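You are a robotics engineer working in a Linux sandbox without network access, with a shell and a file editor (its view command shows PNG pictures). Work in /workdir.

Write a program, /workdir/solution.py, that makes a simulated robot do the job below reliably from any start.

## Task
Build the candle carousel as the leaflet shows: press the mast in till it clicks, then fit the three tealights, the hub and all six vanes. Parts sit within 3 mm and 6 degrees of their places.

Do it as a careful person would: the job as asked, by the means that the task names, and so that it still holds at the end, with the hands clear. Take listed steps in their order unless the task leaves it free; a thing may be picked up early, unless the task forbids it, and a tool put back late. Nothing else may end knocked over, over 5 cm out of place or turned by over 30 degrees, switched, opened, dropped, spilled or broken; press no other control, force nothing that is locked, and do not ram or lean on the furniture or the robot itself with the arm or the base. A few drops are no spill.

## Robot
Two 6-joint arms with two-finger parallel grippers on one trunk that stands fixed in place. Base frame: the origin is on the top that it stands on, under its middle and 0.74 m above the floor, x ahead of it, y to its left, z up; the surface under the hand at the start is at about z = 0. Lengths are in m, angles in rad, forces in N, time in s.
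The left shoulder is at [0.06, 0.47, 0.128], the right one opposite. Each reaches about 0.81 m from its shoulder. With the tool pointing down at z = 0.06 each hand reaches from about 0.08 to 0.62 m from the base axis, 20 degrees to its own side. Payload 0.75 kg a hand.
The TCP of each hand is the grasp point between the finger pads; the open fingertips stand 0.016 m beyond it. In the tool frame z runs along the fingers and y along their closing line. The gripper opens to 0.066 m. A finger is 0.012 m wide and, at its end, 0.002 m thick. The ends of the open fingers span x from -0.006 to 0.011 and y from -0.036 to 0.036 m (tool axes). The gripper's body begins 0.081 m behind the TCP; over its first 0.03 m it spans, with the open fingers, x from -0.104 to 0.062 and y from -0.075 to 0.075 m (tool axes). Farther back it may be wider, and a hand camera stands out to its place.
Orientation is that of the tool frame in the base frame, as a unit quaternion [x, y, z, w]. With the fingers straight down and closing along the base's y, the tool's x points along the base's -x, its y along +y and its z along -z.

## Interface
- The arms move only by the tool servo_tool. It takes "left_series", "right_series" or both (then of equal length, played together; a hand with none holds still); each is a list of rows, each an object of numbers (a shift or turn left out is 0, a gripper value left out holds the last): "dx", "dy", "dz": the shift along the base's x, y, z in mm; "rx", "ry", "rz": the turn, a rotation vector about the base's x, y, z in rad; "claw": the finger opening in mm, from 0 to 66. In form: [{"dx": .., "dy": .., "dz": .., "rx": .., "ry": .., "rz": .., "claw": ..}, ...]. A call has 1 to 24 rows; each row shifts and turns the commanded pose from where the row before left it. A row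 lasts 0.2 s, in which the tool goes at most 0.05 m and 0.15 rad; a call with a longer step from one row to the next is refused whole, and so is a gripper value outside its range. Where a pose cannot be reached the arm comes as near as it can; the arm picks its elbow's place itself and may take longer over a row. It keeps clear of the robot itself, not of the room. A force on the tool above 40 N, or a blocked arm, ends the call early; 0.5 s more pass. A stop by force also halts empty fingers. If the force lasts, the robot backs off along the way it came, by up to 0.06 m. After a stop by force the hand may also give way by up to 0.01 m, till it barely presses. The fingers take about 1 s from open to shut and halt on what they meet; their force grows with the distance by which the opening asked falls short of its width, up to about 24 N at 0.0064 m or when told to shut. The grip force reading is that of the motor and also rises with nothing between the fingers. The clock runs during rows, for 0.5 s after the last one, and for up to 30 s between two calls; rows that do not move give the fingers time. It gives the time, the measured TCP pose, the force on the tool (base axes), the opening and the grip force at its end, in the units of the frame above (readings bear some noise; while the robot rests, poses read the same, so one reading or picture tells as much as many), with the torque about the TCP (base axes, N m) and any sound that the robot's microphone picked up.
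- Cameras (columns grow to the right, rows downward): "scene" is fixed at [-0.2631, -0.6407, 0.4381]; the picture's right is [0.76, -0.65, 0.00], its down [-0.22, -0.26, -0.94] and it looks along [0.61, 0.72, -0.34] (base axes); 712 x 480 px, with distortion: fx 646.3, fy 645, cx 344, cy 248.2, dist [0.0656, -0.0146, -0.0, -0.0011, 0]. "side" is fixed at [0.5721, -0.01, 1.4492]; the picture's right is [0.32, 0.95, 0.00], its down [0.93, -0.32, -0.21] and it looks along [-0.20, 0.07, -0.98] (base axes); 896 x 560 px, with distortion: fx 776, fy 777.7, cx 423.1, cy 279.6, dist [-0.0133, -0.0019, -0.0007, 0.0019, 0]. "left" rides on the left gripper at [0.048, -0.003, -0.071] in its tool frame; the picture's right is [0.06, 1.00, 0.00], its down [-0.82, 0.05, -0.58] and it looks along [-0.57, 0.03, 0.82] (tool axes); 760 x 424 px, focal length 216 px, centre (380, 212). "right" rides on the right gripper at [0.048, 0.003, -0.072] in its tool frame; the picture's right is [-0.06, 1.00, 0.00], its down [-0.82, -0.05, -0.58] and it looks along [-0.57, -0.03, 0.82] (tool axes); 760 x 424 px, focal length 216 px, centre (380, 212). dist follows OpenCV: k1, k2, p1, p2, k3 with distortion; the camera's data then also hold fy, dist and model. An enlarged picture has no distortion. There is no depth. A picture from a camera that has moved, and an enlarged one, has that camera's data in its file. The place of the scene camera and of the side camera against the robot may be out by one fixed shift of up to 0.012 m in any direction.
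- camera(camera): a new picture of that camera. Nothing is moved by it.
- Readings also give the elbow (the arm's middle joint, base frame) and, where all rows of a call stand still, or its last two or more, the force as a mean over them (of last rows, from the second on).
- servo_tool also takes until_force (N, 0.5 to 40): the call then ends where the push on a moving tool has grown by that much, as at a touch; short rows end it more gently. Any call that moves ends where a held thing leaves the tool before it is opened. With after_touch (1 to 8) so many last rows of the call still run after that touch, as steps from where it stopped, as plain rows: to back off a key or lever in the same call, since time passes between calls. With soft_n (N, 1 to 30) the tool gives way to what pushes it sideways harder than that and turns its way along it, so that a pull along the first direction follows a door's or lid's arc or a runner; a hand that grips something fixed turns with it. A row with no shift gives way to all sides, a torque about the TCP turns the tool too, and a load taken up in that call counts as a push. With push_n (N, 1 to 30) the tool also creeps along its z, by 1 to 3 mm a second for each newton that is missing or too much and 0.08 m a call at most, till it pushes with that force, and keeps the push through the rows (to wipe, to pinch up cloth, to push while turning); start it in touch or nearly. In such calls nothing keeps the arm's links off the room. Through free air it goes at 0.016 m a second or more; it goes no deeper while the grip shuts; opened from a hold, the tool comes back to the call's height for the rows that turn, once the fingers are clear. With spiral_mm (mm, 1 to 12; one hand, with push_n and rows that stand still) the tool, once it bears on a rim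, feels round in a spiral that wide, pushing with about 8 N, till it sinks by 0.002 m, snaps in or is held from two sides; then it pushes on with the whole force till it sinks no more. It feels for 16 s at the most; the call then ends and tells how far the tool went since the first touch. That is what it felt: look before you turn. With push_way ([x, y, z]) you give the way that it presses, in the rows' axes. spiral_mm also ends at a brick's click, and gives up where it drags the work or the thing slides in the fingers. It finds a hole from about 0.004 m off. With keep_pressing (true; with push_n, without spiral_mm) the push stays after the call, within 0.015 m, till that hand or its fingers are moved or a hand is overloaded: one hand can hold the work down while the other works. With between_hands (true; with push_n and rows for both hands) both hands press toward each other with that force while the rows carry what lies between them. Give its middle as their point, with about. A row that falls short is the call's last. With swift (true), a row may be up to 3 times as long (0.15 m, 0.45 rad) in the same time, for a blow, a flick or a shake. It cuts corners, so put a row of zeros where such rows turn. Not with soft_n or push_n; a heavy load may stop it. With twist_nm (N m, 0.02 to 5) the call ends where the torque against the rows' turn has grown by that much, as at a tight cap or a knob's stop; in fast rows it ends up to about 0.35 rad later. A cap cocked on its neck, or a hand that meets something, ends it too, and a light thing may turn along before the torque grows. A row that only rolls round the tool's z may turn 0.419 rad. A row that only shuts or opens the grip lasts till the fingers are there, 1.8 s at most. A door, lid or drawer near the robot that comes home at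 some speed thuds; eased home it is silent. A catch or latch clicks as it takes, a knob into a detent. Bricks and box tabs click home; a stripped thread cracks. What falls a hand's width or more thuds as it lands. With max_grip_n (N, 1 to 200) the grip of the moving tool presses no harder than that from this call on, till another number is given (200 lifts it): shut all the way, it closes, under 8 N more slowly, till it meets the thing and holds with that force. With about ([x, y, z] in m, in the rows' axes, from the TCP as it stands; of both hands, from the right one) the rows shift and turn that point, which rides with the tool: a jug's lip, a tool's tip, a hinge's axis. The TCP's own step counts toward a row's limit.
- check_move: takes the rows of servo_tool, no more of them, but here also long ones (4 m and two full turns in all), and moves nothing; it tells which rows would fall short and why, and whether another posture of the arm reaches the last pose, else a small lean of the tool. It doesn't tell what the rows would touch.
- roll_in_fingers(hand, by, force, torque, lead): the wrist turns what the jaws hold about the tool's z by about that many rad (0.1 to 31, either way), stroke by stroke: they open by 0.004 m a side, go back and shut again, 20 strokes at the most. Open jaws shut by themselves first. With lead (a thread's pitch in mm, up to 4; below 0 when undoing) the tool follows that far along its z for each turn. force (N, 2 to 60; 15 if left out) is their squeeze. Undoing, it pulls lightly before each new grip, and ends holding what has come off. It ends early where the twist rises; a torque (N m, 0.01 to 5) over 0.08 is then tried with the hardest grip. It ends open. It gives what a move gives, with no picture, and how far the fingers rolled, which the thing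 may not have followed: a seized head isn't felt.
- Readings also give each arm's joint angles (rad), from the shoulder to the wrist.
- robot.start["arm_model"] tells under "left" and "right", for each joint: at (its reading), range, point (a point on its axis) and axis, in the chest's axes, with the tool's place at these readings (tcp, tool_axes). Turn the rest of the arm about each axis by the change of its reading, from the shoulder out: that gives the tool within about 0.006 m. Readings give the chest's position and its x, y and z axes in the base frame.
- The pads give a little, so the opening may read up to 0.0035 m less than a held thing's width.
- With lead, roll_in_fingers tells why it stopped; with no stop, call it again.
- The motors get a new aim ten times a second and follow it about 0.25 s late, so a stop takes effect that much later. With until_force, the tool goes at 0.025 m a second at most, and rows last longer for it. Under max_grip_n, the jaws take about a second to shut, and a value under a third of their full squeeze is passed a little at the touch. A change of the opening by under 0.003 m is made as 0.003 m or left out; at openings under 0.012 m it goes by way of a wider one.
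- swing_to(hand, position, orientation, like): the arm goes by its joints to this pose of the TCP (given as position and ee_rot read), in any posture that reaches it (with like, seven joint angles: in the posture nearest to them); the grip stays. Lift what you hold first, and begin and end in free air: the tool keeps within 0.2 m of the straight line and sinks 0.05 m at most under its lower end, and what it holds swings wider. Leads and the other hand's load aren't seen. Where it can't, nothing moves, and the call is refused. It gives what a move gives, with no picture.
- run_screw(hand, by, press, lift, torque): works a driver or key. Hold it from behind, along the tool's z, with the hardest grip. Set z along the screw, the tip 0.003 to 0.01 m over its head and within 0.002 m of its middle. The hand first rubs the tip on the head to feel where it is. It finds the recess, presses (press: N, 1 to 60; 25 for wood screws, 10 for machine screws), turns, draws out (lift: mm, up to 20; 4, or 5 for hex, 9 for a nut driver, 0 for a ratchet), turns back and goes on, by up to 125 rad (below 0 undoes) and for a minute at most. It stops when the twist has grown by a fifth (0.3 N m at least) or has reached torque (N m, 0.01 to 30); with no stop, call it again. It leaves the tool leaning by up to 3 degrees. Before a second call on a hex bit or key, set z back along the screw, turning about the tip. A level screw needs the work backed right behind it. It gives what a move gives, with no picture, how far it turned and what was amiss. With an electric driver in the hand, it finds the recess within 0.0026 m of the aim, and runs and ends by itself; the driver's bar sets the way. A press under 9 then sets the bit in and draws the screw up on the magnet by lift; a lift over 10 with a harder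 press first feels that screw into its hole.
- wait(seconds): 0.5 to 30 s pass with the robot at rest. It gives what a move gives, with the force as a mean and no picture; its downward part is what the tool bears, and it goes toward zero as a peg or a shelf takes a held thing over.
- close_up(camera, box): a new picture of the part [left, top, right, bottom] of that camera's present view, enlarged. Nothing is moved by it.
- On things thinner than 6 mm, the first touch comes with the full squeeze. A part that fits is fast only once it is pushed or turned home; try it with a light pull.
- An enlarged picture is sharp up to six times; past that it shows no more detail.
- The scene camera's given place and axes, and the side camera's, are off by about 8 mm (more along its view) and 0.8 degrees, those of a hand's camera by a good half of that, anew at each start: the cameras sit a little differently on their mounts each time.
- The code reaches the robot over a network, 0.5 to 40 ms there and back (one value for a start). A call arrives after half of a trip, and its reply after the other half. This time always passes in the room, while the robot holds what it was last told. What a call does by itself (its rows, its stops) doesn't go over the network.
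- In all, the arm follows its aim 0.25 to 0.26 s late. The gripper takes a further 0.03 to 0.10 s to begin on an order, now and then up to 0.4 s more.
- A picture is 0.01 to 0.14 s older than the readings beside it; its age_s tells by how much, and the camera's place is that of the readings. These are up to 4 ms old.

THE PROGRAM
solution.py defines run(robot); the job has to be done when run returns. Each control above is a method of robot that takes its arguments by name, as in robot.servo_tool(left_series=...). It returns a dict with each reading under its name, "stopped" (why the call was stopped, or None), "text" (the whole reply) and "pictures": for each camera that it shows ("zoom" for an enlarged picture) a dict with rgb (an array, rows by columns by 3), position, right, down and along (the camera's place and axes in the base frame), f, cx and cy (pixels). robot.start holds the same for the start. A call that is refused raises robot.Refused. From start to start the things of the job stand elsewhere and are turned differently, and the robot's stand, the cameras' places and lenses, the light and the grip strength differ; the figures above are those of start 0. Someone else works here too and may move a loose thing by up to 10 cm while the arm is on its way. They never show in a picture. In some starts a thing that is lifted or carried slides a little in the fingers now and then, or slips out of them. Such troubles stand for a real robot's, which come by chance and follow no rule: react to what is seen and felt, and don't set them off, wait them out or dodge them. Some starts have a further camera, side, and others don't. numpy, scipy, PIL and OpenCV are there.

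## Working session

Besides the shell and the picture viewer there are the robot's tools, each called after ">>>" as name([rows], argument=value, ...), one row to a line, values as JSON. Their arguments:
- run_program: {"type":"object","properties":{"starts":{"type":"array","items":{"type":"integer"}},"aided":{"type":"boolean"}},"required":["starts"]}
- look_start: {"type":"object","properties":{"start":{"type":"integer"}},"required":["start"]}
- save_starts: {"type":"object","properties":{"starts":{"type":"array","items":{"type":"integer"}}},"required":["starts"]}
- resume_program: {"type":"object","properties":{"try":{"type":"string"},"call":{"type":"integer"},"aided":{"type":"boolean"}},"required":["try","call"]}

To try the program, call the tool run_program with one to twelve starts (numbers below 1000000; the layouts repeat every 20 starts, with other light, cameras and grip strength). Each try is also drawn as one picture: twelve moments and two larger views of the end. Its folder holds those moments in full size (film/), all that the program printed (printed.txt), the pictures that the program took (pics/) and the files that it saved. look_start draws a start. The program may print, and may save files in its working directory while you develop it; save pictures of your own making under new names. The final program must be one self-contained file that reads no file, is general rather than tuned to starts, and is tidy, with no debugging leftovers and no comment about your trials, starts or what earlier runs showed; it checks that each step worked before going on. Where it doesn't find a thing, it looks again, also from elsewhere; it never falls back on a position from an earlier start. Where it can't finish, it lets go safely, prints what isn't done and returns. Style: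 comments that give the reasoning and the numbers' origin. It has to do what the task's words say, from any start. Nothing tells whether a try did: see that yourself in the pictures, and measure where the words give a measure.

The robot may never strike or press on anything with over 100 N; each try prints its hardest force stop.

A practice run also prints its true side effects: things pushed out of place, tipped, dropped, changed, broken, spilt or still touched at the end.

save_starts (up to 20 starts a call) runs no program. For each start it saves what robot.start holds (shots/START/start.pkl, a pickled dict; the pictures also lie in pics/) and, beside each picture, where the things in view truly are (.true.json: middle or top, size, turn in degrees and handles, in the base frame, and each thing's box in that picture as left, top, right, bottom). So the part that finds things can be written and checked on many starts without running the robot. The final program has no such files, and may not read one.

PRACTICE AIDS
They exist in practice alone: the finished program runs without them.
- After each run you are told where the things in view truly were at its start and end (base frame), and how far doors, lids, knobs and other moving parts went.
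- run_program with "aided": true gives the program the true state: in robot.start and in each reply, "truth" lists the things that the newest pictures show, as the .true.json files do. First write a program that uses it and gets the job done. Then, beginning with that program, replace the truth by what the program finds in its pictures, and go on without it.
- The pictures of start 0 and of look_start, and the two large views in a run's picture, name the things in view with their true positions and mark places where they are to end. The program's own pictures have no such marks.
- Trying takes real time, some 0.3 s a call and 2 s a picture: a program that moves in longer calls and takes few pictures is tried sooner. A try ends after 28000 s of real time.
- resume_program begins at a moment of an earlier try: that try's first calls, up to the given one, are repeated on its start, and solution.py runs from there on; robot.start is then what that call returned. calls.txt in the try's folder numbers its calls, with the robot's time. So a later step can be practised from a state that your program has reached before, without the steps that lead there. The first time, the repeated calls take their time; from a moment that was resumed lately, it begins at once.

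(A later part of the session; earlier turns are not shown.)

```bash
cd /workdir && sed -n 1060,1560p solution.py
```

```text
        """Move straight to a pose; with `within` (m), correct till `point` of the tool is that near."""
        self.follow(self.spare_big_joints(self.line(goal, step), point), **options)
        for _ in range(4 if within else 0):
            if self.miss(goal, point) < within:
                break
            self.follow(self.spare_big_joints(self.line(goal, step), point))

    def miss(self, goal, point=TIP):
        """How far a point of the tool is from where it should be; height counts half."""
        return np.linalg.norm((apply(self.pose, point) - apply(goal, point)) * [1, 1, 0.5])


# --------------------------------------------------------------------------
# What stands where, how near an arm comes to it, and routes around it
# --------------------------------------------------------------------------

ROUTE_MARGIN = 0.016
ROWS_PER_RAD = np.array([11, 11, 10, 7, 7, 7])      # roughly, from the row limits and each joint's lever
# Balls (link, x, y, z, radius in mm) that cover an arm; those of the fingers move with the opening.
ARM_BALLS = ([(0, 0, 0, 200, 40), (0, 30, 0, 290, 50), (1, 0, 0, 0, 55), (2, 0, 0, 0, 45)]
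             + [(1, 0, 0, z, 42) for z in (60, 120, 180, 240)]
             + [(3, 0, 0, -160, 45), (3, -4, 0, -125, 42), (3, 51, 0, -86, 20), (3, -80, 0, -111, 38)]
             + [(3, x, y, -94, 27) for x in (-22, 14) for y in (-58, -20, 20, 58)])
LINK_BALLS = 9     # the first nine are the arm without its hand
FINGER_BALLS = [(3, 2, 10, 7), (2, 5, 0, 9), (1, 9, -13, 13), (0, 13, -30, 19), (-12, 18, -54, 18), (14, 18, -54, 18),
                (1, 19, -72, 22)]


def arm_balls(arm, q, opening=None, loaded=True):
    """Centres and radii of the balls around an arm and what it holds, for stacked angles."""
    half = (arm.opening if opening is None else opening) / 2 / MM
    balls = ARM_BALLS + [(3, x, side * (y + half), z, r) for x, y, z, r in FINGER_BALLS for side in (1, -1)]
    if arm.held and loaded:
        balls = balls + [(3, *point, 4) for point in apply(arm.grip, arm.held.shape.outposts()) / MM]
    balls = np.array(balls, float)
    poses = links(arm.calibration.base, q)[..., balls[:, 0].astype(int), :3, :]
    return (poses @ np.c_[balls[:, 1:4] * MM, np.ones(len(balls))][..., None])[..., 0], balls[:, 4] * MM


def leaflet_gap(points):
    """Distance from the leaflet, which leans away by 30 degrees behind the board, wherever along it it stands."""
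    x, y, z = np.moveaxis(points, -1, 0)
    return np.maximum(np.maximum((0.165 - x) * 0.87 + z * 0.49, z - 0.27), np.abs(y) - 0.27)


class Scene:
    def __init__(self, arms):
        self.arms = arms
        self.board = Thing("board", BOARD, np.eye(4))
        self.blocks = Thing("blocks", BLOCKS, np.eye(4))
        self.base = Thing("base", BASE, BASE_POSE)
        self.parts = [Thing("mast", MAST, shift(STAND[0] * MM, STAND[1] * MM, 0.013))]      # first sought in its stand
        self._cloud = None, None
        self.rng = np.random.default_rng(0)

    @property
    def fixed(self):
        return [self.board, self.blocks, self.base]

    @property
    def things(self):
        return self.fixed + self.parts

    def seated(self, name):
        return [p for p in self.parts if p.name == name and p.seat]

    def loose(self, name=None):
        return [p for p in self.standing()[1:] if name in (None, p.name) and not p.seat]

    def rotor(self):
        """The hub on its needle, and the vanes that turn with it."""
        return self.seated("hub") + self.seated("vane")

    def reseat(self):
        """Put what is assembled back on its true place, which the last look may have seen a millimetre off."""
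        self.base.pose = BASE_POSE
        for part in self.seated("mast") + self.seated("tealight") + self.rotor():
            part.pose = part.seat.pose

    def spin_rotor(self, angle):
        seat = self.seated("hub")[0].seat
        seat.local = seat.local @ turn(Z, angle)
        self.reseat()

    def note_spin(self):
        """Take the hub's turn, as just seen, for that of its seat."""
        hub = self.seated("hub")[0]
        hub.seat.local = shift(*hub.seat.local[:3, 3]) @ turn(Z, yaw(hub.pose))

    def standing(self):
        """The small things that are in nobody's hand."""
        return [self.blocks] + [p for p in self.parts if all(p is not arm.held for arm in self.arms)]

    def floor_gap(self, points):
        """Distance from the table, the board and the base."""
        z = points[..., 2]
        board = np.maximum((np.abs(points[..., :2]) - BOARD_HALF).max(-1), z - BOARD_TOP)
        base = np.maximum(np.linalg.norm(points[..., :2] - self.base.pose[:2, 3], axis=-1) - BASE_RADIUS * MM,
                          z - BOARD_TOP - BASE_HEIGHT * MM)
        return np.minimum(np.minimum(z, board), base)

    def room_gap(self, points):
        """Distance from all big things: also the leaflet, the walls, the robot's trunk and the arms' feet."""
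        walls = (TABLE_HALF[1] + 0.005 - np.abs(points[..., 1]), TABLE_HALF[0] - points[..., 0])
        gap = np.min([self.floor_gap(points), leaflet_gap(points), *walls], axis=0)
        feet = [arm.calibration.base[:2, 3] for arm in self.arms]
        posts = [(foot, radius, top) for foot in feet for radius, top in ((0.112, 0.025), (0.08, 0.17))]
        for centre, radius, top in posts + [(sum(feet) / 2 - [0.06, 0], 0.055, 1.0)]:
            away = np.linalg.norm(points[..., :2] - centre, axis=-1) - radius
            gap = np.minimum(gap, np.maximum(away, points[..., 2] - top))
        return gap

    def cloud(self):
        standing = self.standing()
        key = b"".join(t.pose.tobytes() for t in standing)
        if key != self._cloud[0]:
            self._cloud = key, cKDTree(np.vstack([apply(t.pose, t.shape.skin(4)[0]) for t in standing]))
        return self._cloud[1]

    def arm_gap(self, arm, q, opening=None, other=True, loaded=True):
        """How near the whole arm comes to anything, for stacked angles; coarse and on the safe side."""
        centres, radii = arm_balls(arm, q, opening, loaded)
        gaps = np.minimum(self.room_gap(centres), 0.1)
        low = centres[..., 2] - radii < 0.24
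        gaps[low] = np.minimum(gaps[low], self.cloud().query(centres[low], distance_upper_bound=0.08)[0] - 1 * MM)
        gaps = np.minimum((gaps - radii).min(-1), self_gap(q - arm.calibration.offsets) + ROUTE_MARGIN)
        if other:
            gaps = np.minimum(gaps, ball_gap(centres, radii, *arm_balls(arm.other, arm.other.q)))
        return gaps

    def link_gap(self, arm, q):
        """How near an arm comes to the room and the mast, leaving out its hand."""
        centres, radii = arm_balls(arm, q)
        centres, radii = centres[..., :LINK_BALLS, :], radii[:LINK_BALLS]
        return (np.minimum(self.room_gap(centres), self.cloud().query(centres)[0]) - radii).min(-1)

    def hand_gap(self, tool, opening, things):
        """How near a hand comes to the room and to some things; good to about a millimetre."""
        fingers = fingers_shape(round(opening / MM))
        corners = apply(tool, np.vstack([fingers.corners, GRIPPER.corners]))
        gap = min(self.room_gap(corners).min(), self.floor_gap(apply(tool, fingers.skin(9)[0])).min(), 0.03)
        back = inverse(tool)
        for thing in things:
            if gap < 0:
                break
            gap = min(gap, gap_to_hand(back @ thing.pose, thing.shape, fingers, gap))
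        return gap

    def route(self, arm, goal, opening=None, other=True):
        """Way points from where the arm is to the goal's angles; None if no way is found."""
        ends = np.array([arm.q, goal])
        end_balls = arm_balls(arm, ends, opening)[0]
        end_gaps = self.arm_gap(arm, ends, opening, other)

        def advance(a, b):
            """The last free angles on the straight way from a to b; b itself if all are free."""
            q = np.linspace(a, b, 3 + int(4 * np.linalg.norm((b - a) * ROWS_PER_RAD)))
            # Near its ends a route may be as tight as they are, but it has to get clear soon.
            away = np.linalg.norm(arm_balls(arm, q, opening)[0][:, None] - end_balls, axis=-1).max(-1)
            needed = np.minimum(ROUTE_MARGIN, (end_gaps - 1.5 * MM + 0.15 * away).min(-1))
            count = np.cumprod(self.arm_gap(arm, q, opening, other) >= needed).sum()
            return b if count == len(q) else q[max(count - 3, 0)]

        if advance(ends[0], goal) is goal:
            return [goal]
        # The obvious detours, up or back from either end, are tried first.
        steps = (0.03, 0), (0.07, 0), (0.13, 0), (0.2, 0), (0, 0.04), (0.06, 0.05), (0, 0.09)
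        detours = arm.angles(np.array([shift(z=up) @ pose @ shift(z=-back)
                                       for pose in arm.tool(ends) for up, back in steps]))
        detours = detours[~np.isnan(detours).any(1)]
        ways = []
        for _ in range(4):
            way = grow_trees(ends, self.rng.permutation(detours), advance, self.rng, 150 if ways else 500)
            if way:
                ways.append(straightened(straightened(way[::-1], advance)[::-1], advance))
        return min(ways, key=duration)[1:] if ways else None


def duration(way):
    """Roughly how many rows a way takes; each stop costs three."""
    return sum(3 + np.linalg.norm(np.diff(way, axis=0) * ROWS_PER_RAD, axis=1))


def grow_trees(ends, detours, advance, rng, rounds):
    """A way between two sets of angles, by two random trees that grow toward each other (RRT-Connect)."""
    trees = [[[end]] for end in ends]       # each node is kept as the whole way to it
    lowest = LOWEST + 2 * END_MARGIN
    lowest[[2, 4]] = 0.5, 0.3               # the elbow and the wrist stay bent

    def grow(tree, target):
        way = tree[np.argmin(np.linalg.norm((np.array([way[-1] for way in tree]) - target) * ROWS_PER_RAD, axis=1))]
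        tree.append(way + [advance(way[-1], target)])
        return tree[-1]

    for count in range(rounds):
        tree, other = trees[count % 2], trees[1 - count % 2]
        if count // 2 < len(detours):
            target = detours[count // 2]
        else:
            between = ends[0] + rng.random() * (ends[1] - ends[0])
            around = tree[rng.integers(len(tree))][-1] if count % 4 < 2 else between
            # The steps lean toward raising the arm, as the free room is above.
            step = rng.normal([0, -0.15, -0.05, 0, 0, 0], [0.25, 0.25, 0.25, 0.2, 0.3, 0.2])
            target = np.clip(around + rng.uniform(0.3, 1.6) * step, lowest, HIGHEST - 2 * END_MARGIN)
        way = grow(tree, target)
        rest = grow(other, way[-1])
        if rest[-1] is way[-1]:
            return (way + rest[-2::-1])[::1 - 2 * (count % 2)]
    return None


def straightened(way, advance):
    """A way with its corners cut: from each point on to the farthest one that can be reached straight."""
    points = [a + share * (b - a) for a, b in zip(way, way[1:]) for share in (0, 0.25, 0.5, 0.75)] + [way[-1]]
    kept = [0]
    while kept[-1] < len(points) - 1:
        kept.append(next(k for k in range(len(points) - 1, kept[-1], -1)
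                         if k == kept[-1] + 1 or advance(points[kept[-1]], points[k]) is points[k]))
    return [points[k] for k in kept]


def ball_gap(centres, radii, other_centres, other_radii):
    square = (stack_dot(centres, centres)[..., None] + stack_dot(other_centres, other_centres)[..., None, :]
              - 2 * centres @ np.swapaxes(other_centres, -1, -2))
    return (np.sqrt(np.maximum(square, 0)) - radii[:, None] - other_radii).min((-1, -2))


def gap_to_hand(pose, shape, fingers, enough):
    """Distance of a shape (posed in the tool frame) from the hand; `enough` if it is farther than that."""
    middle = np.array([-0.02, 0, -0.07])
    if np.linalg.norm(apply(pose, shape.centre) - middle) > shape.radius + 0.13 + enough:
        return enough
    points = apply(pose, np.vstack([shape.skin(3)[0], shape.corners]))
    gap = enough
    for hand, doubt in ((fingers, 0), (GRIPPER, 4 * MM)):     # the gripper's body is known less well
        reach = gap + doubt
        near = points[np.all((points > hand.corners.min(0) - reach) & (points < hand.corners.max(0) + reach), axis=1)]
        if len(near):
            gap = min(gap, hand.distance(near).min() - doubt)
    tips = fingers.corners[fingers.corners[:, 2] > 0]
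    return min(gap, shape.distance(apply(inverse(pose), tips)).min())


# --------------------------------------------------------------------------
# Finding loose parts, however they lie
# --------------------------------------------------------------------------

# The colour that gives a part away, the middle of that colour on it, and the least vote that a real one gets.
LOOKS = {"vane": (PINK, apply(PETAL, [0.035, 0, 0]), 0.3), "hub": (WOOD, 0.012 * Z, 0.25),
         "mast": (WOOD, 0.06 * Z, 0.2), "tealight": (RED, 0.01 * Z, 0.2)}


def silhouettes(view, things, margin):
    """A mask of where some things show in a view, grown by `margin` pixels."""
    mask = np.zeros(view.size[::-1], np.uint8)
    for thing in things:
        for solid in thing.shape.opaque:
            pixels, depth = view.project(apply(thing.pose, solid.corners))
            if depth.min() > 0.003:
                outline = cv2.convexHull(np.clip(pixels, -2e4, 2e4).round().astype(np.int32))
                cv2.fillConvexPoly(mask, outline, 1)
    return cv2.dilate(mask, np.ones((2 * margin + 1,) * 2, np.uint8)).astype(np.float32)


class Votes:
    """For each small cube over the table: how much it looks pink, wooden or red from all sides.

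    A view votes +1 where it sees the colour and -1 where it sees the bare
    board or table through the cube, so only the parts themselves stay positive.
    """

    CELL = 0.0025
    CHANNEL = {PINK: 0, WOOD: 1, BRASS: 1, GREY: 1, RED: 2, WICK: 2}

    def __init__(self, views, scene, known, low=(-0.42, -0.58), high=(0.2, 0.58, 0.065)):
        self.origin = np.r_[low, -2 * self.CELL]
        nx, ny, nz = self.size = np.ceil((high - self.origin) / self.CELL).astype(int)
        self.cubes = np.zeros((nz, ny, nx, 4), np.float32)
        for view in views:
            self.add(view, scene, known)
        self.cubes /= self.cubes[..., 3:] + 0.3     # a cube that few views show stays near 0
        self.cubes[[0, -1]] = self.cubes[:, [0, -1]] = self.cubes[:, :, [0, -1]] = 0    # these stand for all beyond
        # The fourth channel now takes the distance from what a part can rest on.
        points = np.stack(np.meshgrid(np.arange(nx), np.arange(ny), [0]), -1)[:, :, 0] * self.CELL + self.origin
        blocks = [(np.abs(points[..., :2] - s.centre[:2]) - np.ptp(s.corners, axis=0)[:2] / 2).max(-1)
                  for s in BLOCKS.solids]
        holes = [(np.abs(points[..., :2] - np.array(at) * MM)).max(-1) for at in HOLDERS + [STAND]]
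        blocks = np.maximum(np.min(blocks, axis=0), 6 * MM - np.min(holes, axis=0))
        in_pocket = np.any([np.linalg.norm(points[..., :2] - (BASE_POSE @ pocket)[:2, 3], axis=-1) < 0.024
                            for pocket in POCKETS], axis=0)
        for layer in self.cubes:
            floor = scene.floor_gap(points + in_pocket[..., None] * POCKET_DEPTH * MM * Z)
            layer[..., 3] = np.minimum(floor, np.maximum(blocks, points[..., 2] - HOLDER_TOP * MM))
            # The parts printed on the leaflet are none, nor is the wooden floor beyond the table.
            layer[(leaflet_gap(points) < -0.01) | (np.abs(points[..., :2]) > TABLE_HALF + 0.02).any(-1), :3] = 0
            points[..., 2] += self.CELL
        for thing in known:
            (x, y, z), distance = self.around(thing, 5)
            self.cubes[z, y, x, 3] = np.minimum(self.cubes[z, y, x, 3], distance)

    def around(self, thing, margin):
        """The indices of the cubes in a box round a thing, and their distances from it."""
        corners = (apply(thing.pose, thing.shape.corners) - self.origin) / self.CELL
        low, high = np.maximum(corners.min(0) - margin, 0), np.minimum(corners.max(0) + margin + 1, self.size)
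        index = np.stack(np.meshgrid(*map(np.arange, low.astype(int), high.astype(int))), -1).reshape(-1, 3)
        return index.T, thing.shape.distance(apply(inverse(thing.pose), index * self.CELL + self.origin))

    def add(self, view, scene, known):
        rays = view.rays(np.stack(np.meshgrid(*map(np.arange, view.size)), -1))
        # Near, steep views count most. Level ones not at all, which also drops what lies behind the camera.
        weight = np.minimum(0.25 * np.maximum(-rays[..., 2], 0) / view.pose[2, 3], 1) ** 2 * (rays[..., 2] < -0.3)
        weight *= 1 - silhouettes(view, view.blockers, 2)
        unexplained = 1 - silhouettes(view, [scene.blocks] + known, 1)
        bare = np.maximum(view.mask(TEAL), view.mask(WHITE)) * (1 - silhouettes(view, [scene.base], 1))
        votes = [view.mask(colour) * unexplained - bare for colour in (PINK, WOOD, RED)]
        votes[0] += view.mask(PINK) * (1 - unexplained) * (1 - silhouettes(view, known, 1))
        votes = (np.dstack(votes + [np.full_like(bare, 255)]) * weight[..., None] / 255).astype(np.float32)
        lens = np.array([[view.f, 0, view.middle[0]], [0, view.f, view.middle[1]], [0, 0, 1]])
        to_pixels = lens @ inverse(view.pose)[:3] @ frame(self.CELL * np.eye(3), self.origin)
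        flags = cv2.INTER_LINEAR | cv2.WARP_INVERSE_MAP
        for k, layer in enumerate(self.cubes):
            plane = np.c_[to_pixels[:, :2], to_pixels[:, 2:] @ [k, 1]]
            layer += cv2.warpPerspective(votes, plane, layer.shape[1::-1], flags=flags)
        view.forget()

    def at(self, points):
        index = np.clip(np.rint((points - self.origin) / self.CELL).astype(int), 0, self.size - 1)
        return self.cubes[index[..., 2], index[..., 1], index[..., 0]]

    def score(self, shape, poses):
        """Mean vote over a shape's skin, less what it sinks into its support or floats above it."""
        points, _, colours = shape.skin(6, True)
        channels = np.array([self.CHANNEL[c] for c in colours])
        shares = 1 / (np.bincount(channels)[channels] * len(set(channels)))
        cubes = self.at(points @ np.swapaxes(poses[:, :3, :3], 1, 2) + poses[:, None, :3, 3])
        gap = cubes[..., 3].min(1)
        return cubes[:, np.arange(len(points)), channels] @ shares - 0.04 * np.maximum(np.abs(gap) / MM - 2.5, 0)

    def overhang(self, thing):
        """How far the middle of a thing's skin lies beyond all the points that it rests on."""
        points = apply(thing.pose, thing.shape.skin(3)[0])
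        gaps = self.at(points)[:, 3]
        levers = points.mean(0) - points[gaps < gaps.min() + 3 * MM]
        return max(0, *((levers @ heading(azimuth)).min() for azimuth in range(0, 360, 20)))

    def peaks(self, colour, count):
        """The middles of the strongest patches of a colour."""
        positive = np.maximum(self.cubes[..., self.CHANNEL[colour]] - 0.15, 0) * (self.cubes[..., 3] > 0)
        plan, found = cv2.GaussianBlur(positive.sum(0), (0, 0), 3), []
        for _ in range(count):
            y, x = np.unravel_index(np.argmax(plan), plan.shape)
            if plan[y, x] < 0.05:
                break
            column = positive[:, max(y - 3, 0):y + 4, max(x - 3, 0):x + 4].sum((1, 2)) + 1e-6
            found.append(np.array([x, y, column @ np.arange(len(column)) / column.sum()]) * self.CELL + self.origin)
            cv2.circle(plan, (int(x), int(y)), 11, 0, -1)
        return found

    def erase(self, thing):
        """Take back the votes that a found thing accounts for."""
        index, distance = self.around(thing, 3)
        x, y, z = index[:, distance < 3 * MM]
        self.cubes[z, y, x, :3] = np.minimum(self.cubes[z, y, x, :3], 0)

    def poses(self, shape, middle, peak, upright):
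        """The best few, distinct poses of a shape whose coloured `middle` is near a peak."""
        rng = np.random.default_rng(0)
        count = 3000
        # Half the guesses lie any way at all, the others about level.
        lean = rng.normal(size=(count, 3)) * [0.15, 0.15, 0] + (shape is MAST) * math.pi / 2 * X
        lean[::2, 0] += (not upright) * rng.uniform(-math.pi, math.pi, count // 2)
        spin = rng.uniform(-math.pi, math.pi, (2, count))
        R = about(2, spin[0]) @ Rotation.from_rotvec(lean).as_matrix() @ about(2, spin[1] * (shape is not VANE))
        places = peak + rng.normal(size=(count, 3)) * 4 * MM
        if shape is MAST:       # the peak may be anywhere along it
            places += R[:, :, 2] * rng.uniform(-0.06, 0.06, (count, 1))

        def scored(R, places):
            poses = np.tile(np.eye(4), (len(R), 1, 1))
            poses[:, :3, :3], poses[:, :3, 3] = R, places - R @ middle
            return poses, self.score(shape, poses) - upright * np.maximum(0.95 - R[:, 2, 2], 0) * 5

        best = np.argsort(-scored(R, places)[1])[:40]
        for size, families in zip(np.geomspace(1, 0.15, 10), (40, 40, 30, 30, 20, 20, 14, 14, 14, 14)):
            best = np.repeat(best[:families], 24)
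            steps = rng.normal(size=(len(best), 6)) * size * (np.arange(len(best)) % 24 > 0)[:, None]
            R = Rotation.from_rotvec(0.13 * steps[:, 3:]).as_matrix() @ R[best]
            places = places[best] + 2.5 * MM * steps[:, :3]
            poses, scores = scored(R, places)
            best = scores.reshape(-1, 24).argmax(1) + 24 * np.arange(families)
            best = best[np.argsort(-scores[best])]
        distinct = []
        for k in best[scores[best] > scores[best[0]] - 0.12]:
            if all(pose_change(shape, poses[k], other)[1] > 15 * DEG for other in distinct):
                distinct.append(poses[k])
        return distinct[:4], scores[best[0]]


def pose_change(shape, a, b):
    """How far a shape moves, and how far it turns, leaving out turns that make no difference."""
    distance = np.linalg.norm(apply(a, shape.datum) - apply(b, shape.datum))
    if shape in (HUB, MAST):
        return distance, math.acos(np.clip(a[:3, 2] @ b[:3, 2], -1, 1))
    return distance, apart(a, b)[1]


def settled(shape, pose, margin=0.0):
    """A part stood on its flat foot where it is: on the board (grown by a margin), on the table, or aslant on both."""
    middle, upright = apply(pose, shape.centre), level(pose)[:3, :3]
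    skin, pose = shape.skin(1.5)[0], level(pose)
    for _ in range(3):
        ground = apply(pose, skin[skin[:, 2] < 0.1 * MM])
        ground[:, 2] = BOARD_TOP * np.all(np.abs(ground[:, :2]) < BOARD_HALF + margin, axis=1)
        # It comes to rest on that face of the ground's hull which lies under its middle.
        faces = ConvexHull(np.vstack([ground, middle - Z])).equations
        faces = faces[faces[:, 2] > 0.5]
        heights = (shape.centre[2] - faces[:, :2] @ middle[:2] - faces[:, 3]) / faces[:, 2]
        R = swing(Z, faces[np.argmin(heights), :3]) @ upright
        pose = frame(R, np.r_[middle[:2], heights.min()] - R @ shape.centre)
    return pose


def toppled(pose, lean):
    """The hub turned about its disc's middle to lean so far, and set on the board or the table."""
    middle = HUB_TOP / 2 * MM * Z
    R = rot(unit(np.cross(Z, pose[:3, 2])) * (lean - tilt(pose))) @ pose[:3, :3]
    pose = frame(R, apply(pose, middle) - R @ middle)
    return shift(z=BOARD_TOP * np.all(np.abs(pose[:2, 3]) < BOARD_HALF) - apply(pose, HUB.corners)[:, 2].min()) @ pose


def is_raised(pose):
    """Whether a standing part is too high to be on the board: it is on the base, a block or another part."""
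    return pose[2, 3] > BOARD_TOP + 0.007


def candidates(shape, rough, upright):
    """The ways in which a part may stand or lie at some rough poses."""
    if shape is MAST:
        # The votes can't tell its ends apart, and hardly where along its axis it is.
        ways_round = np.eye(4), shift(z=0.135) @ turn(X, math.pi)
        return [pose @ shift(z=along) @ way for pose in rough[:2] for way in ways_round for along in (0, -0.009, 0.009)]
    if shape is HUB and not upright:
        # Nor on which side of the disc the knob is. On level ground it rests on knob and rim, or on the knob alone.
        poses = [pose @ way for pose in rough[:2] for way in (np.eye(4), shift(z=HUB_TOP * MM) @ turn(X, math.pi))]
        poses += [toppled(pose, lean * DEG) for pose in poses if tilt(pose) > 90 * DEG for lean in (140, 180)]
        return [pose @ turn(Z, spin * DEG) for pose in poses for spin in (0, 20, 40)]
    if not upright:
        return rough
    # The votes can't tell where the hub's slots are, nor surely which bulge of a heart is its point,
    # nor whether a foot that is within 3 mm of the board's edge rests on it.
    rough, spins = (rough[:1], (0, 15, 30, 45)) if shape is HUB else (rough[:3], (0, 120, 240))
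    rough, poses = [pose @ turn(Z, spin * DEG) for pose in rough for spin in spins], []
    for pose, margin in itertools.product(rough, (0, -3 * MM, 3 * MM)):
        pose = settled(shape, pose, margin)
        if all(apart(pose, other)[1] > 6 * DEG for other in poses):
            poses.append(pose)
    return poses + [way for pose in rough if shape is TEALIGHT and is_raised(pose) for way in (pose, level(pose))]


def best_views(views, thing, others, count):
    """The views that show most of a thing."""
    points = apply(thing.pose, thing.shape.outposts())

    def worth(view):
        pixels, depth = view.project(points)
        seen = view.inside(pixels, depth)
        return view.unhidden(points[seen], others).sum() * view.f / np.linalg.norm(points[0] - view.pose[:3, 3])

    worths = np.array([worth(view) for view in views])
    return [views[k] for k in np.argsort(-worths)[:count] if worths[k] > 0.25 * worths.max()]


def best_fit(name, poses, upright, views, votes, others):
    """Of some rough poses, the one that fits the pictures' edges best: (fit, thing)."""
    shape, belief, ranked = SHAPES[name], prior(3 * MM, 0.15), []
    for pose in candidates(shape, poses, upright):
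        if upright:
            height, lean = (3, 6) if is_raised(pose) else (1, 2) if tilt(pose) > DEG else (0.3, 0.5)
            belief = prior(np.array([3, 3, height]) * MM, np.array([lean, lean, 9]) * DEG)
        thing = Thing(name, shape, pose)
        pairs = [(view, thing) for view in best_views(views, thing, others, 5)]
        fit = fit_edges(pairs, [thing], others, (4, 3, 2, 1.5), belief)
        thing.information = fit.information + belief
        # From above, a hub that rests on its knob looks like one that leans on nothing.
        unsteady = 0.02 * votes.overhang(thing) / MM if shape is HUB and not upright else 0
        ranked.append((fit.agreement + votes.score(shape, thing.pose[None])[0] - unsteady, fit, thing))
    return max(ranked, key=lambda entry: entry[0])[1:]


def find_parts(views, scene, wanted, known, **region):
    """Things of the wanted {name: count} that the views show beside the known ones, and places worth a closer look."""
    votes, found = Votes(views, scene, known, **region), []
    # Tealights and the hub look much alike any way up; they are sought fallen only if none stands.
    for name, upright in (("tealight", True), ("vane", False), ("hub", True), ("mast", False), ("hub", False),
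                          ("tealight", False)):
        shape, (colour, middle, least) = SHAPES[name], LOOKS[name]
        count = wanted.get(name, 0) - sum(thing.name == name for thing in found)
        peaks = votes.peaks(colour, 2 * count + 2) if count else []
        guesses = [(*votes.poses(shape, middle, peak, upright), peak) for peak in peaks]
        for _ in range(3 * len(guesses)):
            if not count or not guesses:
```

```bash
cd /workdir && sed -n 1560,2060p solution.py
```

```text
            if not count or not guesses:
                break
            poses, score, peak = guesses.pop(np.argmax([guess[1] for guess in guesses]))
            if score < least:
                break
            # A part found meanwhile may have taken this guess's votes.
            if votes.score(shape, poses[0][None])[0] < score - 0.05:
                guesses.append((*votes.poses(shape, middle, peak, upright), peak))
                continue
            fit, thing = best_fit(name, poses, upright, views, votes, scene.fixed + known + found)
            if fit.share > shape.least_share and votes.score(shape, thing.pose[None])[0] > 0:
                found.append(thing)
                votes.erase(thing)
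                count -= 1
    colours = {LOOKS[name][0] for name, count in wanted.items() if count > sum(thing.name == name for thing in found)}
    return found, [peak for colour in colours for peak in votes.peaks(colour, 2)]


# --------------------------------------------------------------------------
# Both arms in the scene: travelling, looking, and the opening survey
# --------------------------------------------------------------------------

# Tool poses for the right arm in the robot's frame (mirrored for the left): x, y, z (m), then its
# turn about the vertical and its leans about its own y and x (degrees). They were chosen so that
# every place in reach is seen from several sides, and every joint swings far enough to tell its
# offset from the others'. All keep the arm above the mast, and clear of the leaflet and the wall.
SURVEY = [(0.26, -0.20, 0.30, -10, -5, -5), (0.15, -0.11, 0.25, 20, -5, -20), (0.15, -0.09, 0.23, -30, 20, -25),
          (0.42, -0.33, 0.25, -135, 35, 30), (0.18, -0.37, 0.22, -40, 10, -27), (0.22, -0.43, 0.18, 35, 0, -25),
          (0.37, -0.06, 0.23, 165, 35, -5), (0.44, -0.38, 0.23, 170, -5, 0)]
LOOKOUTS = [SURVEY[0], (0.30, -0.24, 0.30, 20, 5, -15), (0.24, -0.24, 0.30, -35, 10, -10)]  # for finding the board
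PARKED = (0.28, -0.42, 0.28, 0, 0, 0)
ARMS_APART = 0.06       # leaves room for the short straight moves, which don't mind the other arm


def hand_things(arm):
    return [Thing("fingers", fingers_shape(round(arm.opening / MM)), arm.pose), Thing("gripper", GRIPPER, arm.pose)]


def board_agreement(view, poses, pixels, teal):
    """For stacked camera poses: how well teal pixels fall on the bare board, and the others off it."""
    rays = np.c_[(pixels - view.middle) / view.f, np.ones(len(pixels))] @ np.swapaxes(poses[:, :3, :3], 1, 2)
    eyes = poses[:, None, :3, 3]
    slope = rays[..., :2] / np.maximum(-rays[..., 2:], 0.05)
    on_board = -(np.abs(eyes[..., :2] + slope * (eyes[..., 2:] - BOARD_TOP)) - BOARD_HALF).max(-1)
    off_base = np.linalg.norm(eyes[..., :2] + slope * (eyes[..., 2:] - 0.02) - [-0.01, 0], axis=-1) - 0.088
    return np.clip(np.minimum(on_board, off_base) / 0.006, -1, 1) @ teal / len(pixels)


def search_camera(view, spread):
    """A rough camera pose from the board's outline alone, by a narrowing random search."""
    rng = np.random.default_rng(0)
    pixels = rng.integers(0, view.size, (2500, 2))
    pixels = pixels[view.mask(BLACK)[pixels[:, 1], pixels[:, 0]] < 100][:1200]
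    teal = view.mask(TEAL)[pixels[:, 1], pixels[:, 0]] / 127.5 - 1
    steps = rng.normal(size=(600, 6)) * spread
    for _ in range(9):
        poses = np.array([moved(view.pose, step) for step in steps])
        score = board_agreement(view, poses, pixels, teal) - 0.001 * ((steps / spread) ** 2).sum(1)
        best = steps[np.argsort(-score)[:25]]
        steps = np.vstack([best[:5], rng.multivariate_normal(best.mean(0), 1.5 * np.cov(best.T), 200)])
    return moved(view.pose, best[0])


class Cell:
    def __init__(self, robot):
        self.robot = robot
        self.arms = self.left, self.right = Arm(robot, "left"), Arm(robot, "right")
        self.left.other, self.right.other = self.right, self.left
        self.scene = Scene(self.arms)

    def posture(self, arm, x, y, z, spin, lean_y, lean_x):
        s = SIDE[arm.side]
        R = rot(s * spin * DEG * Z) @ DOWN @ rot(np.array([s * lean_x, lean_y, 0]) * DEG)
        return arm.angles(arm.calibration.base @ inverse(arm.shoulder) @ frame(R, (x, s * y, z)))

    def travel(self, arm, goal, opening=None, meeting=False):
        """Take the arm to these angles by a clear route; the other arm makes way unless they are to meet."""
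        widest = max(arm.opening, opening or 0)
        if not meeting and ball_gap(*arm_balls(arm, goal, widest), *arm_balls(arm.other, arm.other.q)) < ARMS_APART:
            self.park(arm.other, make_way=False)
        way = self.scene.route(arm, goal, widest)
        if way is None and not meeting and self.scene.route(arm, goal, widest, other=False):
            self.park(arm.other, make_way=False)
            way = self.scene.route(arm, goal, widest)
        if way is None:
            raise Trouble("no clear route")
        self.drive(arm, way, opening)

    def drive(self, arm, way, opening=None):
        path = []
        for a, b in zip([arm.q] + way, way):
            # Each stretch eases out, so that the lagging arm cuts no corner and comes to rest evenly.
            rows = np.vstack([a, arm.rows_between(a, b, 1.0)])
            path += list(rows[1:-1]) + [b + 0.3 * (rows[-2] - b), b]
        arm.follow(np.array(path), opening)

    def park(self, arm, make_way=True):
        goal = self.posture(arm, *PARKED)
        if np.abs(goal - arm.q).max() > 0.05:
            if make_way:
                return self.travel(arm, goal)
            way = self.scene.route(arm, goal)
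            if way is None:
                raise Trouble("the arms are in each other's way")
            self.drive(arm, way)

    def look(self, arm, at=None, radius=0.0):
        """A picture from the hand's camera; given a ball (m), an enlarged one of just that."""
        if at is None:
            picture = self.robot.camera(camera=arm.side)["pictures"][arm.side]
            arm.casts += filter(None, [colour_cast(picture["rgb"])])
        else:
            whole = self.robot.start["pictures"][arm.side]
            size = np.array(whole["rgb"].shape[1::-1])
            x, y, depth = apply(inverse(arm.pose @ arm.calibration.mount), at)
            depth = max(depth, 0.02)
            # Enlarged pictures gain detail up to six times.
            half = size / 2 * np.clip(2 * whole["f"] * radius / depth / size[1], 1 / 6, 1)
            middle = np.clip(whole["f"] * np.array([x, y]) / depth + [whole["cx"], whole["cy"]], half, size - half)
            box_px = np.r_[middle - half, middle + half].round().astype(int).tolist()
            picture = self.robot.close_up(camera=arm.side, box=box_px)["pictures"]["zoom"]
        return self.view_of(arm, picture)

    def view_of(self, arm, picture):
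        view = View(picture, arm.pose @ arm.calibration.mount, np.median(arm.casts or [(0, 0)], axis=0))
        view.arm, view.read_angles = arm, arm.read_angles
        view.blockers = [hand_things(a)[0] for a in self.arms] + hand_things(arm.other)[1:]
        return view

    def in_view(self, arm, thing):
        """Whether a hand's camera would show a thing well from where it is."""
        view = self.view_of(arm, self.robot.start["pictures"][arm.side])
        points = apply(thing.pose, thing.shape.outposts())
        pixels, depth = view.project(points)
        seen = view.inside(pixels, depth, 20) & view.unhidden(points, [t for t in self.scene.things if t is not thing])
        return np.linalg.norm(view.pose[:3, 3] - thing.middle) < 0.27 and seen.mean() > 0.55

    def viewpoint(self, arm, thing, back, lean=(0, 45), unlike=()):
        """Angles from which the hand's camera sees a thing well, from a direction unlike some others."""
        at = thing.middle
        R = np.array([rot(tip * DEG * heading(azimuth)) @ DOWN @ rot(spin * DEG * Z)
                      for tip in range(lean[0], lean[1] + 1, 15) for azimuth in range(0, 360, 30)
                      for spin in range(0, 360, 45)])
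        tools = np.tile(np.eye(4), (len(R), 1, 1))
        tools[:, :3, :3], tools[:, :3, 3] = R, at - back * R[:, :, 2]
        q = arm.angles(tools, 1)
        usable = np.flatnonzero(~np.isnan(q).any(1))
        if not len(usable):
            return None
        usable = usable[self.scene.arm_gap(arm, q[usable], other=False) > ROUTE_MARGIN]
        others = [t for t in self.scene.things if t is not thing]
        if arm.other.held is thing:
            usable = usable[ball_gap(*arm_balls(arm, q[usable]), *arm_balls(arm.other, arm.other.q)) > ARMS_APART]
            others += hand_things(arm.other)
        q, eyes = q[usable], (tools[usable] @ arm.calibration.mount)[:, :3, 3]
        cost = awkwardness(q) + 0.03 * np.linalg.norm((q - arm.q) * ROWS_PER_RAD, axis=1)
        for eye in unlike:
            cost += 3 * (unit(eyes - at) @ unit(eye - at)).clip(0) ** 4
        points = apply(thing.pose, thing.shape.outposts())
        best = np.argsort(cost)[:25]
        for k in best:
            cost[k] += 4 * (1 - unhidden(eyes[k], points, others).mean())
        return q[best[np.argmin(cost[best])]] if len(best) else None

    def localise(self, view, roughly):
        """Fit the camera to the board and what is fixed on it. Gives the fit."""
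        fixed, things = self.scene.fixed, self.scene.things
        expected, tool = view.pose, view.blockers[self.arms.index(view.arm)]
        movers = [view, tool]
        if roughly:
            motion = search_camera(view, np.array([0.02, 0.02, 0.008, 0.06, 0.06, 0.06])) @ inverse(view.pose)
            view.pose, tool.pose = motion @ view.pose, motion @ tool.pose
            fit_edges([(view, t) for t in fixed[::2]], movers, things, (20, 12, 8), prior(0.02, 0.1), expected)
        return fit_edges([(view, t) for t in fixed], movers, things, (8, 5, 3, 2, 2, 1), prior(0.02, 0.1), expected)

    def calibrate_with(self, view):
        """Add a view to its arm's calibration, if the board is well seen in it."""
        calibration = view.arm.calibration
        fit = self.localise(view, len(calibration.sightings) < 3)
        if fit.share < 0.5 and len(calibration.sightings) >= 3:
            self.repose(view)
            fit = self.localise(view, True)
        if fit.share >= 0.45 and fit.count > 100:
            calibration.sightings.append((view.read_angles, view.pose, fit.information))
            calibration.refit()
        else:
            self.repose(view)

    def repose(self, view):
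        """Put a view where the present calibration says it was."""
        tool = view.arm.calibration.tool(view.read_angles)
        view.pose = tool @ view.arm.calibration.mount
        view.blockers[self.arms.index(view.arm)].pose = tool

    def find_board(self, posture):
        """Move the world's origin from the robot to the board's middle, as seen from a posture. Gives the views."""
        views, guesses = [], []
        for arm in self.arms:
            arm.calibration = Calibration(arm.shoulder, arm.calibration.nominal_mount)
            # No route can be planned yet, but the hands start above the mast and this way only rises.
            self.drive(arm, [self.posture(arm, *posture)], WIDE_OPEN)
            views.append(self.look(arm))
        for view in views:
            seen_from = view.pose
            view.pose = shift(-0.35) @ seen_from      # only the middle of the search: the board is within reach
            guesses.append(search_camera(view, np.array([0.08, 0.1, 0.008, 0.06, 0.06, 0.1]))[:2, 3] - seen_from[:2, 3])
        for arm in self.arms:
            arm.calibration.nominal_base = shift(*np.mean(guesses, axis=0)) @ arm.shoulder
            arm.calibration.adopt(arm.calibration.errors)
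        for view in views:
            self.repose(view)
            self.calibrate_with(view)
        return views

    def sight_fingers(self, arm, views):
        """The board can't tell how the camera is turned about the tool's axis; the fingers in its picture do."""
        fingers = Thing("fingers", fingers_shape(round(arm.opening / MM)), np.eye(4))
        views = [copy.copy(view) for view in views]
        for view in views:
            view.pose, view.blockers = arm.calibration.mount, []
        fit = fit_edges([(view, fingers) for view in views], views, [], (4, 3, 2, 1, 0.5), prior(0.002, 0.02))
        if fit.share > 0.4:
            arm.calibration.finger_sighting = views[0].pose, fit.information / len(views)
            arm.calibration.refit()

    def sweep(self, arm, postures):
        """Views from those of some postures that are free; each one also improves the calibration."""
        views = []
        for posture in postures:
            goal = self.posture(arm, *posture)
            if not np.isnan(goal).any() and self.scene.arm_gap(arm, goal[None], other=False)[0] > ROUTE_MARGIN:
                with contextlib.suppress(Trouble):
                    self.travel(arm, goal)
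                    views.append(self.look(arm))
                    self.calibrate_with(views[-1])
        return views

    def survey(self):
        """Look over the table with both hands' cameras, and calibrate the arms on the way. Gives the views."""
        for arm in self.arms:
            arm.anchor()
        for posture in LOOKOUTS:
            views = self.find_board(posture)
            if any(arm.calibration.sightings for arm in self.arms):
                break
        else:
            raise Trouble("the work board isn't to be seen")
        for arm in self.arms:
            views += self.sweep(arm, SURVEY[1:])
            if len(arm.calibration.sightings) < 4:      # too few for 18 numbers and a check on them
                views += self.sweep(arm, SURVEY)
            if len(arm.calibration.sightings) < 4:
                raise Trouble("the %s arm can't be calibrated" % arm.side)
            self.sight_fingers(arm, [view for view in views if view.arm is arm][:4])
        return views


# --------------------------------------------------------------------------
# Ways to hold each part, and which of them an arm can use where
# --------------------------------------------------------------------------

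HOVER = 0.045           # how far back from a grasp the hand stops to look
LIFT = 0.035            # takes a peg out of its hole and over the blocks beside it
OVER = 0.016            # how far over a seat's mouth a part is held for a look
SPARE_OPENINGS = (0.016, 0.011, 0.007, 0.005)       # beyond a part's width: ample, and for tight places
LEAST_GAP = 1.5 * MM    # about twice the error of a corrected move
# The turns in which two hands may meet, from facing each other squarely.
MEETING_TURNS = Rotation.from_euler(
    "ZXY", list(itertools.product((-40, -20, 0, 20, 40), (-25, 0, 25), range(0, 360, 30))), degrees=True).as_matrix()


class Grasp:
    """`hold` is the tool's pose in the part's frame; `seats` tells if the part may be put in its place so."""

    def __init__(self, hold, width, cost=0.0, seats=True):
        self.hold, self.width, self.cost, self.seats = hold, width, cost, seats


def pinches(centre, closing, approach, width, depth, leans, cost=0.0, seats=True):
    """Grasps on one pair of faces (mm), leaning about the closing line, with the camera on either side.

    The fingertips go `depth` beyond the centre.
    """
    for lean in leans:
        z = rot(closing * lean * DEG) @ approach
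        for y in (closing, -closing):
            R = np.c_[np.cross(y, z), y, z]
            hold = frame(R, (np.array(centre) + depth * z) * MM - R @ TIP)
            yield Grasp(hold, width * MM, cost + 0.5 * (lean / 45) ** 2, seats)


def mast_grasps():
    for azimuth in range(0, 180, 20):
        for grasp in pinches((0, 0, 112), heading(azimuth), -Z, 12.5, 3, range(-90, 91, 15)):
            # The camera can't see the foot from straight above it.
            grasp.cost += 3 * (np.linalg.norm(apply(grasp.hold, [0.048, 0, -0.072])[:2]) < 0.035)
            yield grasp
        yield from pinches((0, 0, 60), heading(azimuth), -Z, 12.5, 3, (-120, -90, -60, 60, 90, 120), 1, False)


def hub_grasps():
    for azimuth in range(0, 180, 20):
        yield from pinches((0, 0, 24), heading(azimuth), -Z, 15, 3, range(-45, 46, 15))
        yield from pinches((0, 0, 5), heading(azimuth), Z, 56.2, 3, range(-60, 61, 30), 1, False)


def tealight_grasps():
    """Across the lobes, or from a straight flank to the lobe opposite."""
    for azimuth in (90, 135, 225):
        closing = heading(azimuth)
        extent = CUP @ closing[:2]
        lobe = CUP[np.argmax(extent)]
        along = lobe - closing[:2] * (lobe @ closing[:2] - (extent.max() + extent.min()) / 2)
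        yield from pinches((*along, CUP_HEIGHT - 4), closing, -Z, np.ptp(extent), 3, range(-50, 51, 10))
        # For one that has fallen over.
        yield from pinches((*along, 6), closing, Z, np.ptp(extent), 3, range(-100, 101, 25), 1, False)


def vane_grasps():
    for x in (2, 7, 12):
        yield from pinches((x, 0, 8), Y, -Z, SHANK_WIDTH, 3, range(-60, 61, 15), 0.02 * x)
    for x in (13, 27):
        yield from pinches((x, 0, 3), Y, Z, SHANK_WIDTH, 2, range(-45, 46, 15), 0.5, False)
    for side in (1, -1):
        for x, z, width, cost in ((14, 0, SHANK_HEIGHT, 0.5), (10, 0, SHANK_HEIGHT, 0.7),
                                  (0, -PEG_LENGTH, SHANK_HEIGHT + PEG_LENGTH, 1)):
            yield from pinches((x, side, z + width / 2), Z, -side * Y, width, 2, range(-45, 46, 15), cost, False)
        yield from pinches((0, side, -8), X, -side * Y, 7, 2, range(-30, 31, 15), 1, False)
    # Across the shank's edges, for one that lies aslant.
    for roll in (-60, -35, -17, 17, 35, 60):
        closing = rot(roll * DEG * X) @ Z
        width = np.abs(closing) @ [0, SHANK_WIDTH, SHANK_HEIGHT]
        for side in (1, -1):
            yield from pinches((14, 0, SHANK_HEIGHT / 2), closing, side * np.cross(X, closing), width, 2.5,
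                               range(-40, 41, 20), 1.2, False)
    for closing, width in ((X, 7), (Y, 5)):
        yield from pinches((0, 0, -9), closing, Z, width, 3, range(-60, 61, 20), 0.6, False)
    # On the petal, 9 mm in from its edge, which leaves all of the shank free for the other hand.
    R = PETAL[:3, :3]
    for x, y, inward in ((40, 8, -90), (40, -8, 90), (54, 5, -130), (54, -5, 130), (57, 0, 180)):
        centre = apply(PETAL, np.array([x, y, 0]) * MM) / MM
        yield from pinches(centre, R @ Z, R @ heading(inward), 1.7, 1, range(-30, 31, 15), 0.2, False)


@functools.cache
def grasps_of(name):
    """Those of a part's grasps in which the closing fingers meet nothing but the two faces."""
    grasps = {"mast": mast_grasps, "hub": hub_grasps, "tealight": tealight_grasps, "vane": vane_grasps}[name]()
    return [g for g in grasps
            if gap_to_hand(inverse(g.hold), SHAPES[name], fingers_shape(round(g.width / MM + 3)), 0.01) > 0.5 * MM]


class Reach:
    """An arm at a part with a grasp: the tool's pose, the angles at the hover before it, and how far to open."""

    def __init__(self, arm, grasp, tool, hover, cost, seat=None):
        self.arm, self.grasp, self.tool, self.hover, self.cost, self.seat = arm, grasp, tool, hover, cost, seat
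        self.opening = None
        self.vane = None        # the one that it turns the hub by


def awkwardness(q):
    """Grows toward a straight elbow or wrist, where the calibration and the control are at their worst."""
    return 0.08 / (q[..., 2] - 0.4) + 0.08 / (np.abs(q[..., 4]) - 0.15) + 0.04 * q[..., 3] ** 2


def penalty(thing, arm, grasp):
    """The added cost of a grasp that has failed before."""
    return 2 * ((arm, grasp) in thing.shunned)


def reaches(arm, grasps, pose, up, seat=None):
    """The grasps of a part at a pose that are in an arm's reach, also `up` higher and drawn back."""
    if not grasps:
        return []
    tools = pose @ np.array([g.hold for g in grasps])
    q = arm.angles(np.array([tools, tools @ shift(z=-HOVER), shift(z=up) @ tools]), 1)
    cost = awkwardness(q[0]) + np.where(np.abs(q - q[0]).max((0, 2)) < 0.8, 0, np.nan)
    cost += seat.cost if seat else 0
    return [Reach(arm, g, tools[k], q[1 if seat is None else 2, k], cost[k] + g.cost / 2, seat)
            for k, g in enumerate(grasps) if np.isfinite(cost[k])]


def cheapest(options, check, count, tries=150):
    """Check options from the cheapest on, till `count` have passed; the check may add to their cost."""
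    passed = []
    for option in sorted(options, key=lambda o: o.cost)[:tries]:
        if len(passed) >= count and option.cost > passed[count - 1].cost:
            break
        if check(option):
            passed = sorted(passed + [option], key=lambda o: o.cost)
    return passed[:count]


class Seat:
    """Where a part is to go: a pose on a support, entered from `depth` above; the hub may first have to `spin`."""

    def __init__(self, support, local, depth, cost=0.0, spin=0.0):
        self.support, self.local, self.depth, self.cost, self.spin = support, local, depth, cost, spin

    @property
    def pose(self):
        return self.support.pose @ turn(Z, self.spin) @ self.local


class Pair:
    """A pick and a placing; with a `meeting`, they are for different hands."""

    def __init__(self, pick, placing):
        self.pick, self.placing, self.meeting = pick, placing, None

    @property
    def cost(self):
        return self.pick.cost + self.placing.cost + (self.meeting[0].cost if self.meeting else 0)


def beside(grasp):
    """How far to open a hand that is close beside the other."""
    return min(max(grasp.width + 0.013, 0.016), WIDE_OPEN)


@functools.cache
def hands_apart(first, second):
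    """Whether either of two hands can come and go while the other holds the same part."""
    for mine, theirs in ((first, second), (second, first)):
        fingers = fingers_shape(round(beside(mine) / MM))
        for back, shape in itertools.product((0, 0.012, 0.028), (fingers_shape(round(theirs.width / MM)), GRIPPER)):
            if gap_to_hand(inverse(mine.hold @ shift(z=-back)) @ theirs.hold, shape, fingers, 0.005) < 2.5 * LEAST_GAP:
                return False
    return True


def about_mast(angle):
    return BASE_POSE @ turn(Z, angle) @ inverse(BASE_POSE)


class Planner:
    def __init__(self, scene):
        self.scene, self.arms = scene, scene.arms
        self.setbacks = 0       # since the last part was fitted

    def whim(self, count=None):
        """Random costs that grow with repeated setbacks, so that a plan that fails isn't tried for ever."""
        return 0.5 * np.clip(self.setbacks - 1, 0, 4) * self.scene.rng.random(count)

    def has_room(self, reach, thing):
        """Whether the hand fits round the part and can come and go; chooses the opening."""
        arm, scene = reach.arm, self.scene
        # A part that is already held a little deeper than planned may drop the last bit into its seat.
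        tool = shift(z=0.004 * (arm.held is thing)) @ reach.tool
        pose = tool @ inverse(reach.grasp.hold)
        others = [t for t in scene.standing() if t is not thing]
        if reach.seat and reach.seat.spin:
            spin = about_mast(reach.seat.spin)
            others = [Thing(t.name, t.shape, spin @ t.pose) if t in scene.rotor() else t for t in others]
        best = -1
        for spare in SPARE_OPENINGS:
            opening = min(max(reach.grasp.width + spare, 0.014), WIDE_OPEN)
            gap = 1
            for back in (0, 0.012, 0.028):
                if gap > 0:
                    gap = min(gap, scene.hand_gap(tool @ shift(z=-back), opening,
                                                  others + [Thing(thing.name, thing.shape, pose)]))
            if gap > best + 1 * MM:
                best, reach.opening = gap, opening
            if gap > 2 * LEAST_GAP:
                break
        # If there is no other way to get at a part, the tapered fingers may brush what is beside it.
        least = 0.1 * MM if thing.hemmed_in and not reach.seat else LEAST_GAP
        if best < least or scene.hand_gap(shift(z=0.02) @ reach.tool, reach.grasp.width, others) < least:
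            return False
        link_gap = scene.link_gap(arm, np.array([arm.angles(reach.tool, 1), reach.hover])).min()
        reach.cost += LEAST_GAP / best + max(0.05 - link_gap, 0) / 0.05 + self.whim()
        return link_gap > 0.012

    def picks(self, arm, thing, grasps, count):
        return cheapest(self.ways_to_take(arm, thing, grasps), lambda reach: self.has_room(reach, thing), count)

    def ways_to_take(self, arm, thing, grasps):
        options = reaches(arm, grasps, thing.pose, LIFT)
        for reach in options:
            reach.cost += penalty(thing, arm, reach.grasp)
        return options

    def placings(self, arm, thing, grasps, seats):
        """For each grasp that can, its best way to a seat."""
        options = [reach for seat in seats for reach in reaches(arm, grasps, seat.pose, seat.depth + OVER, seat)]
        for reach in options:
            reach.cost += penalty(thing, arm, reach.grasp)
        return [best for grasp in grasps for best in
                cheapest([o for o in options if o.grasp is grasp], lambda reach: self.has_room(reach, thing), 1, 3)]

    def direct(self, thing, seats, holding=None, check=lambda pair: True):
        """The best pick (or the grasp that a hand is `holding`) and placing in one grasp; None if there is none."""
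        grasps, pairs = [g for g in grasps_of(thing.name) if g.seats], []
        for arm in [holding.arm] if holding else self.arms:
            picks = {reach.grasp: reach for reach in ([holding] if holding else self.ways_to_take(arm, thing, grasps))}
            pairs += [Pair(picks[placing.grasp], placing) for seat in seats
                      for placing in reaches(arm, list(picks), seat.pose, seat.depth + OVER, seat)]
        room, best, checks = {holding: True}, None, 0
        for pair in sorted(pairs, key=lambda p: p.cost):
```

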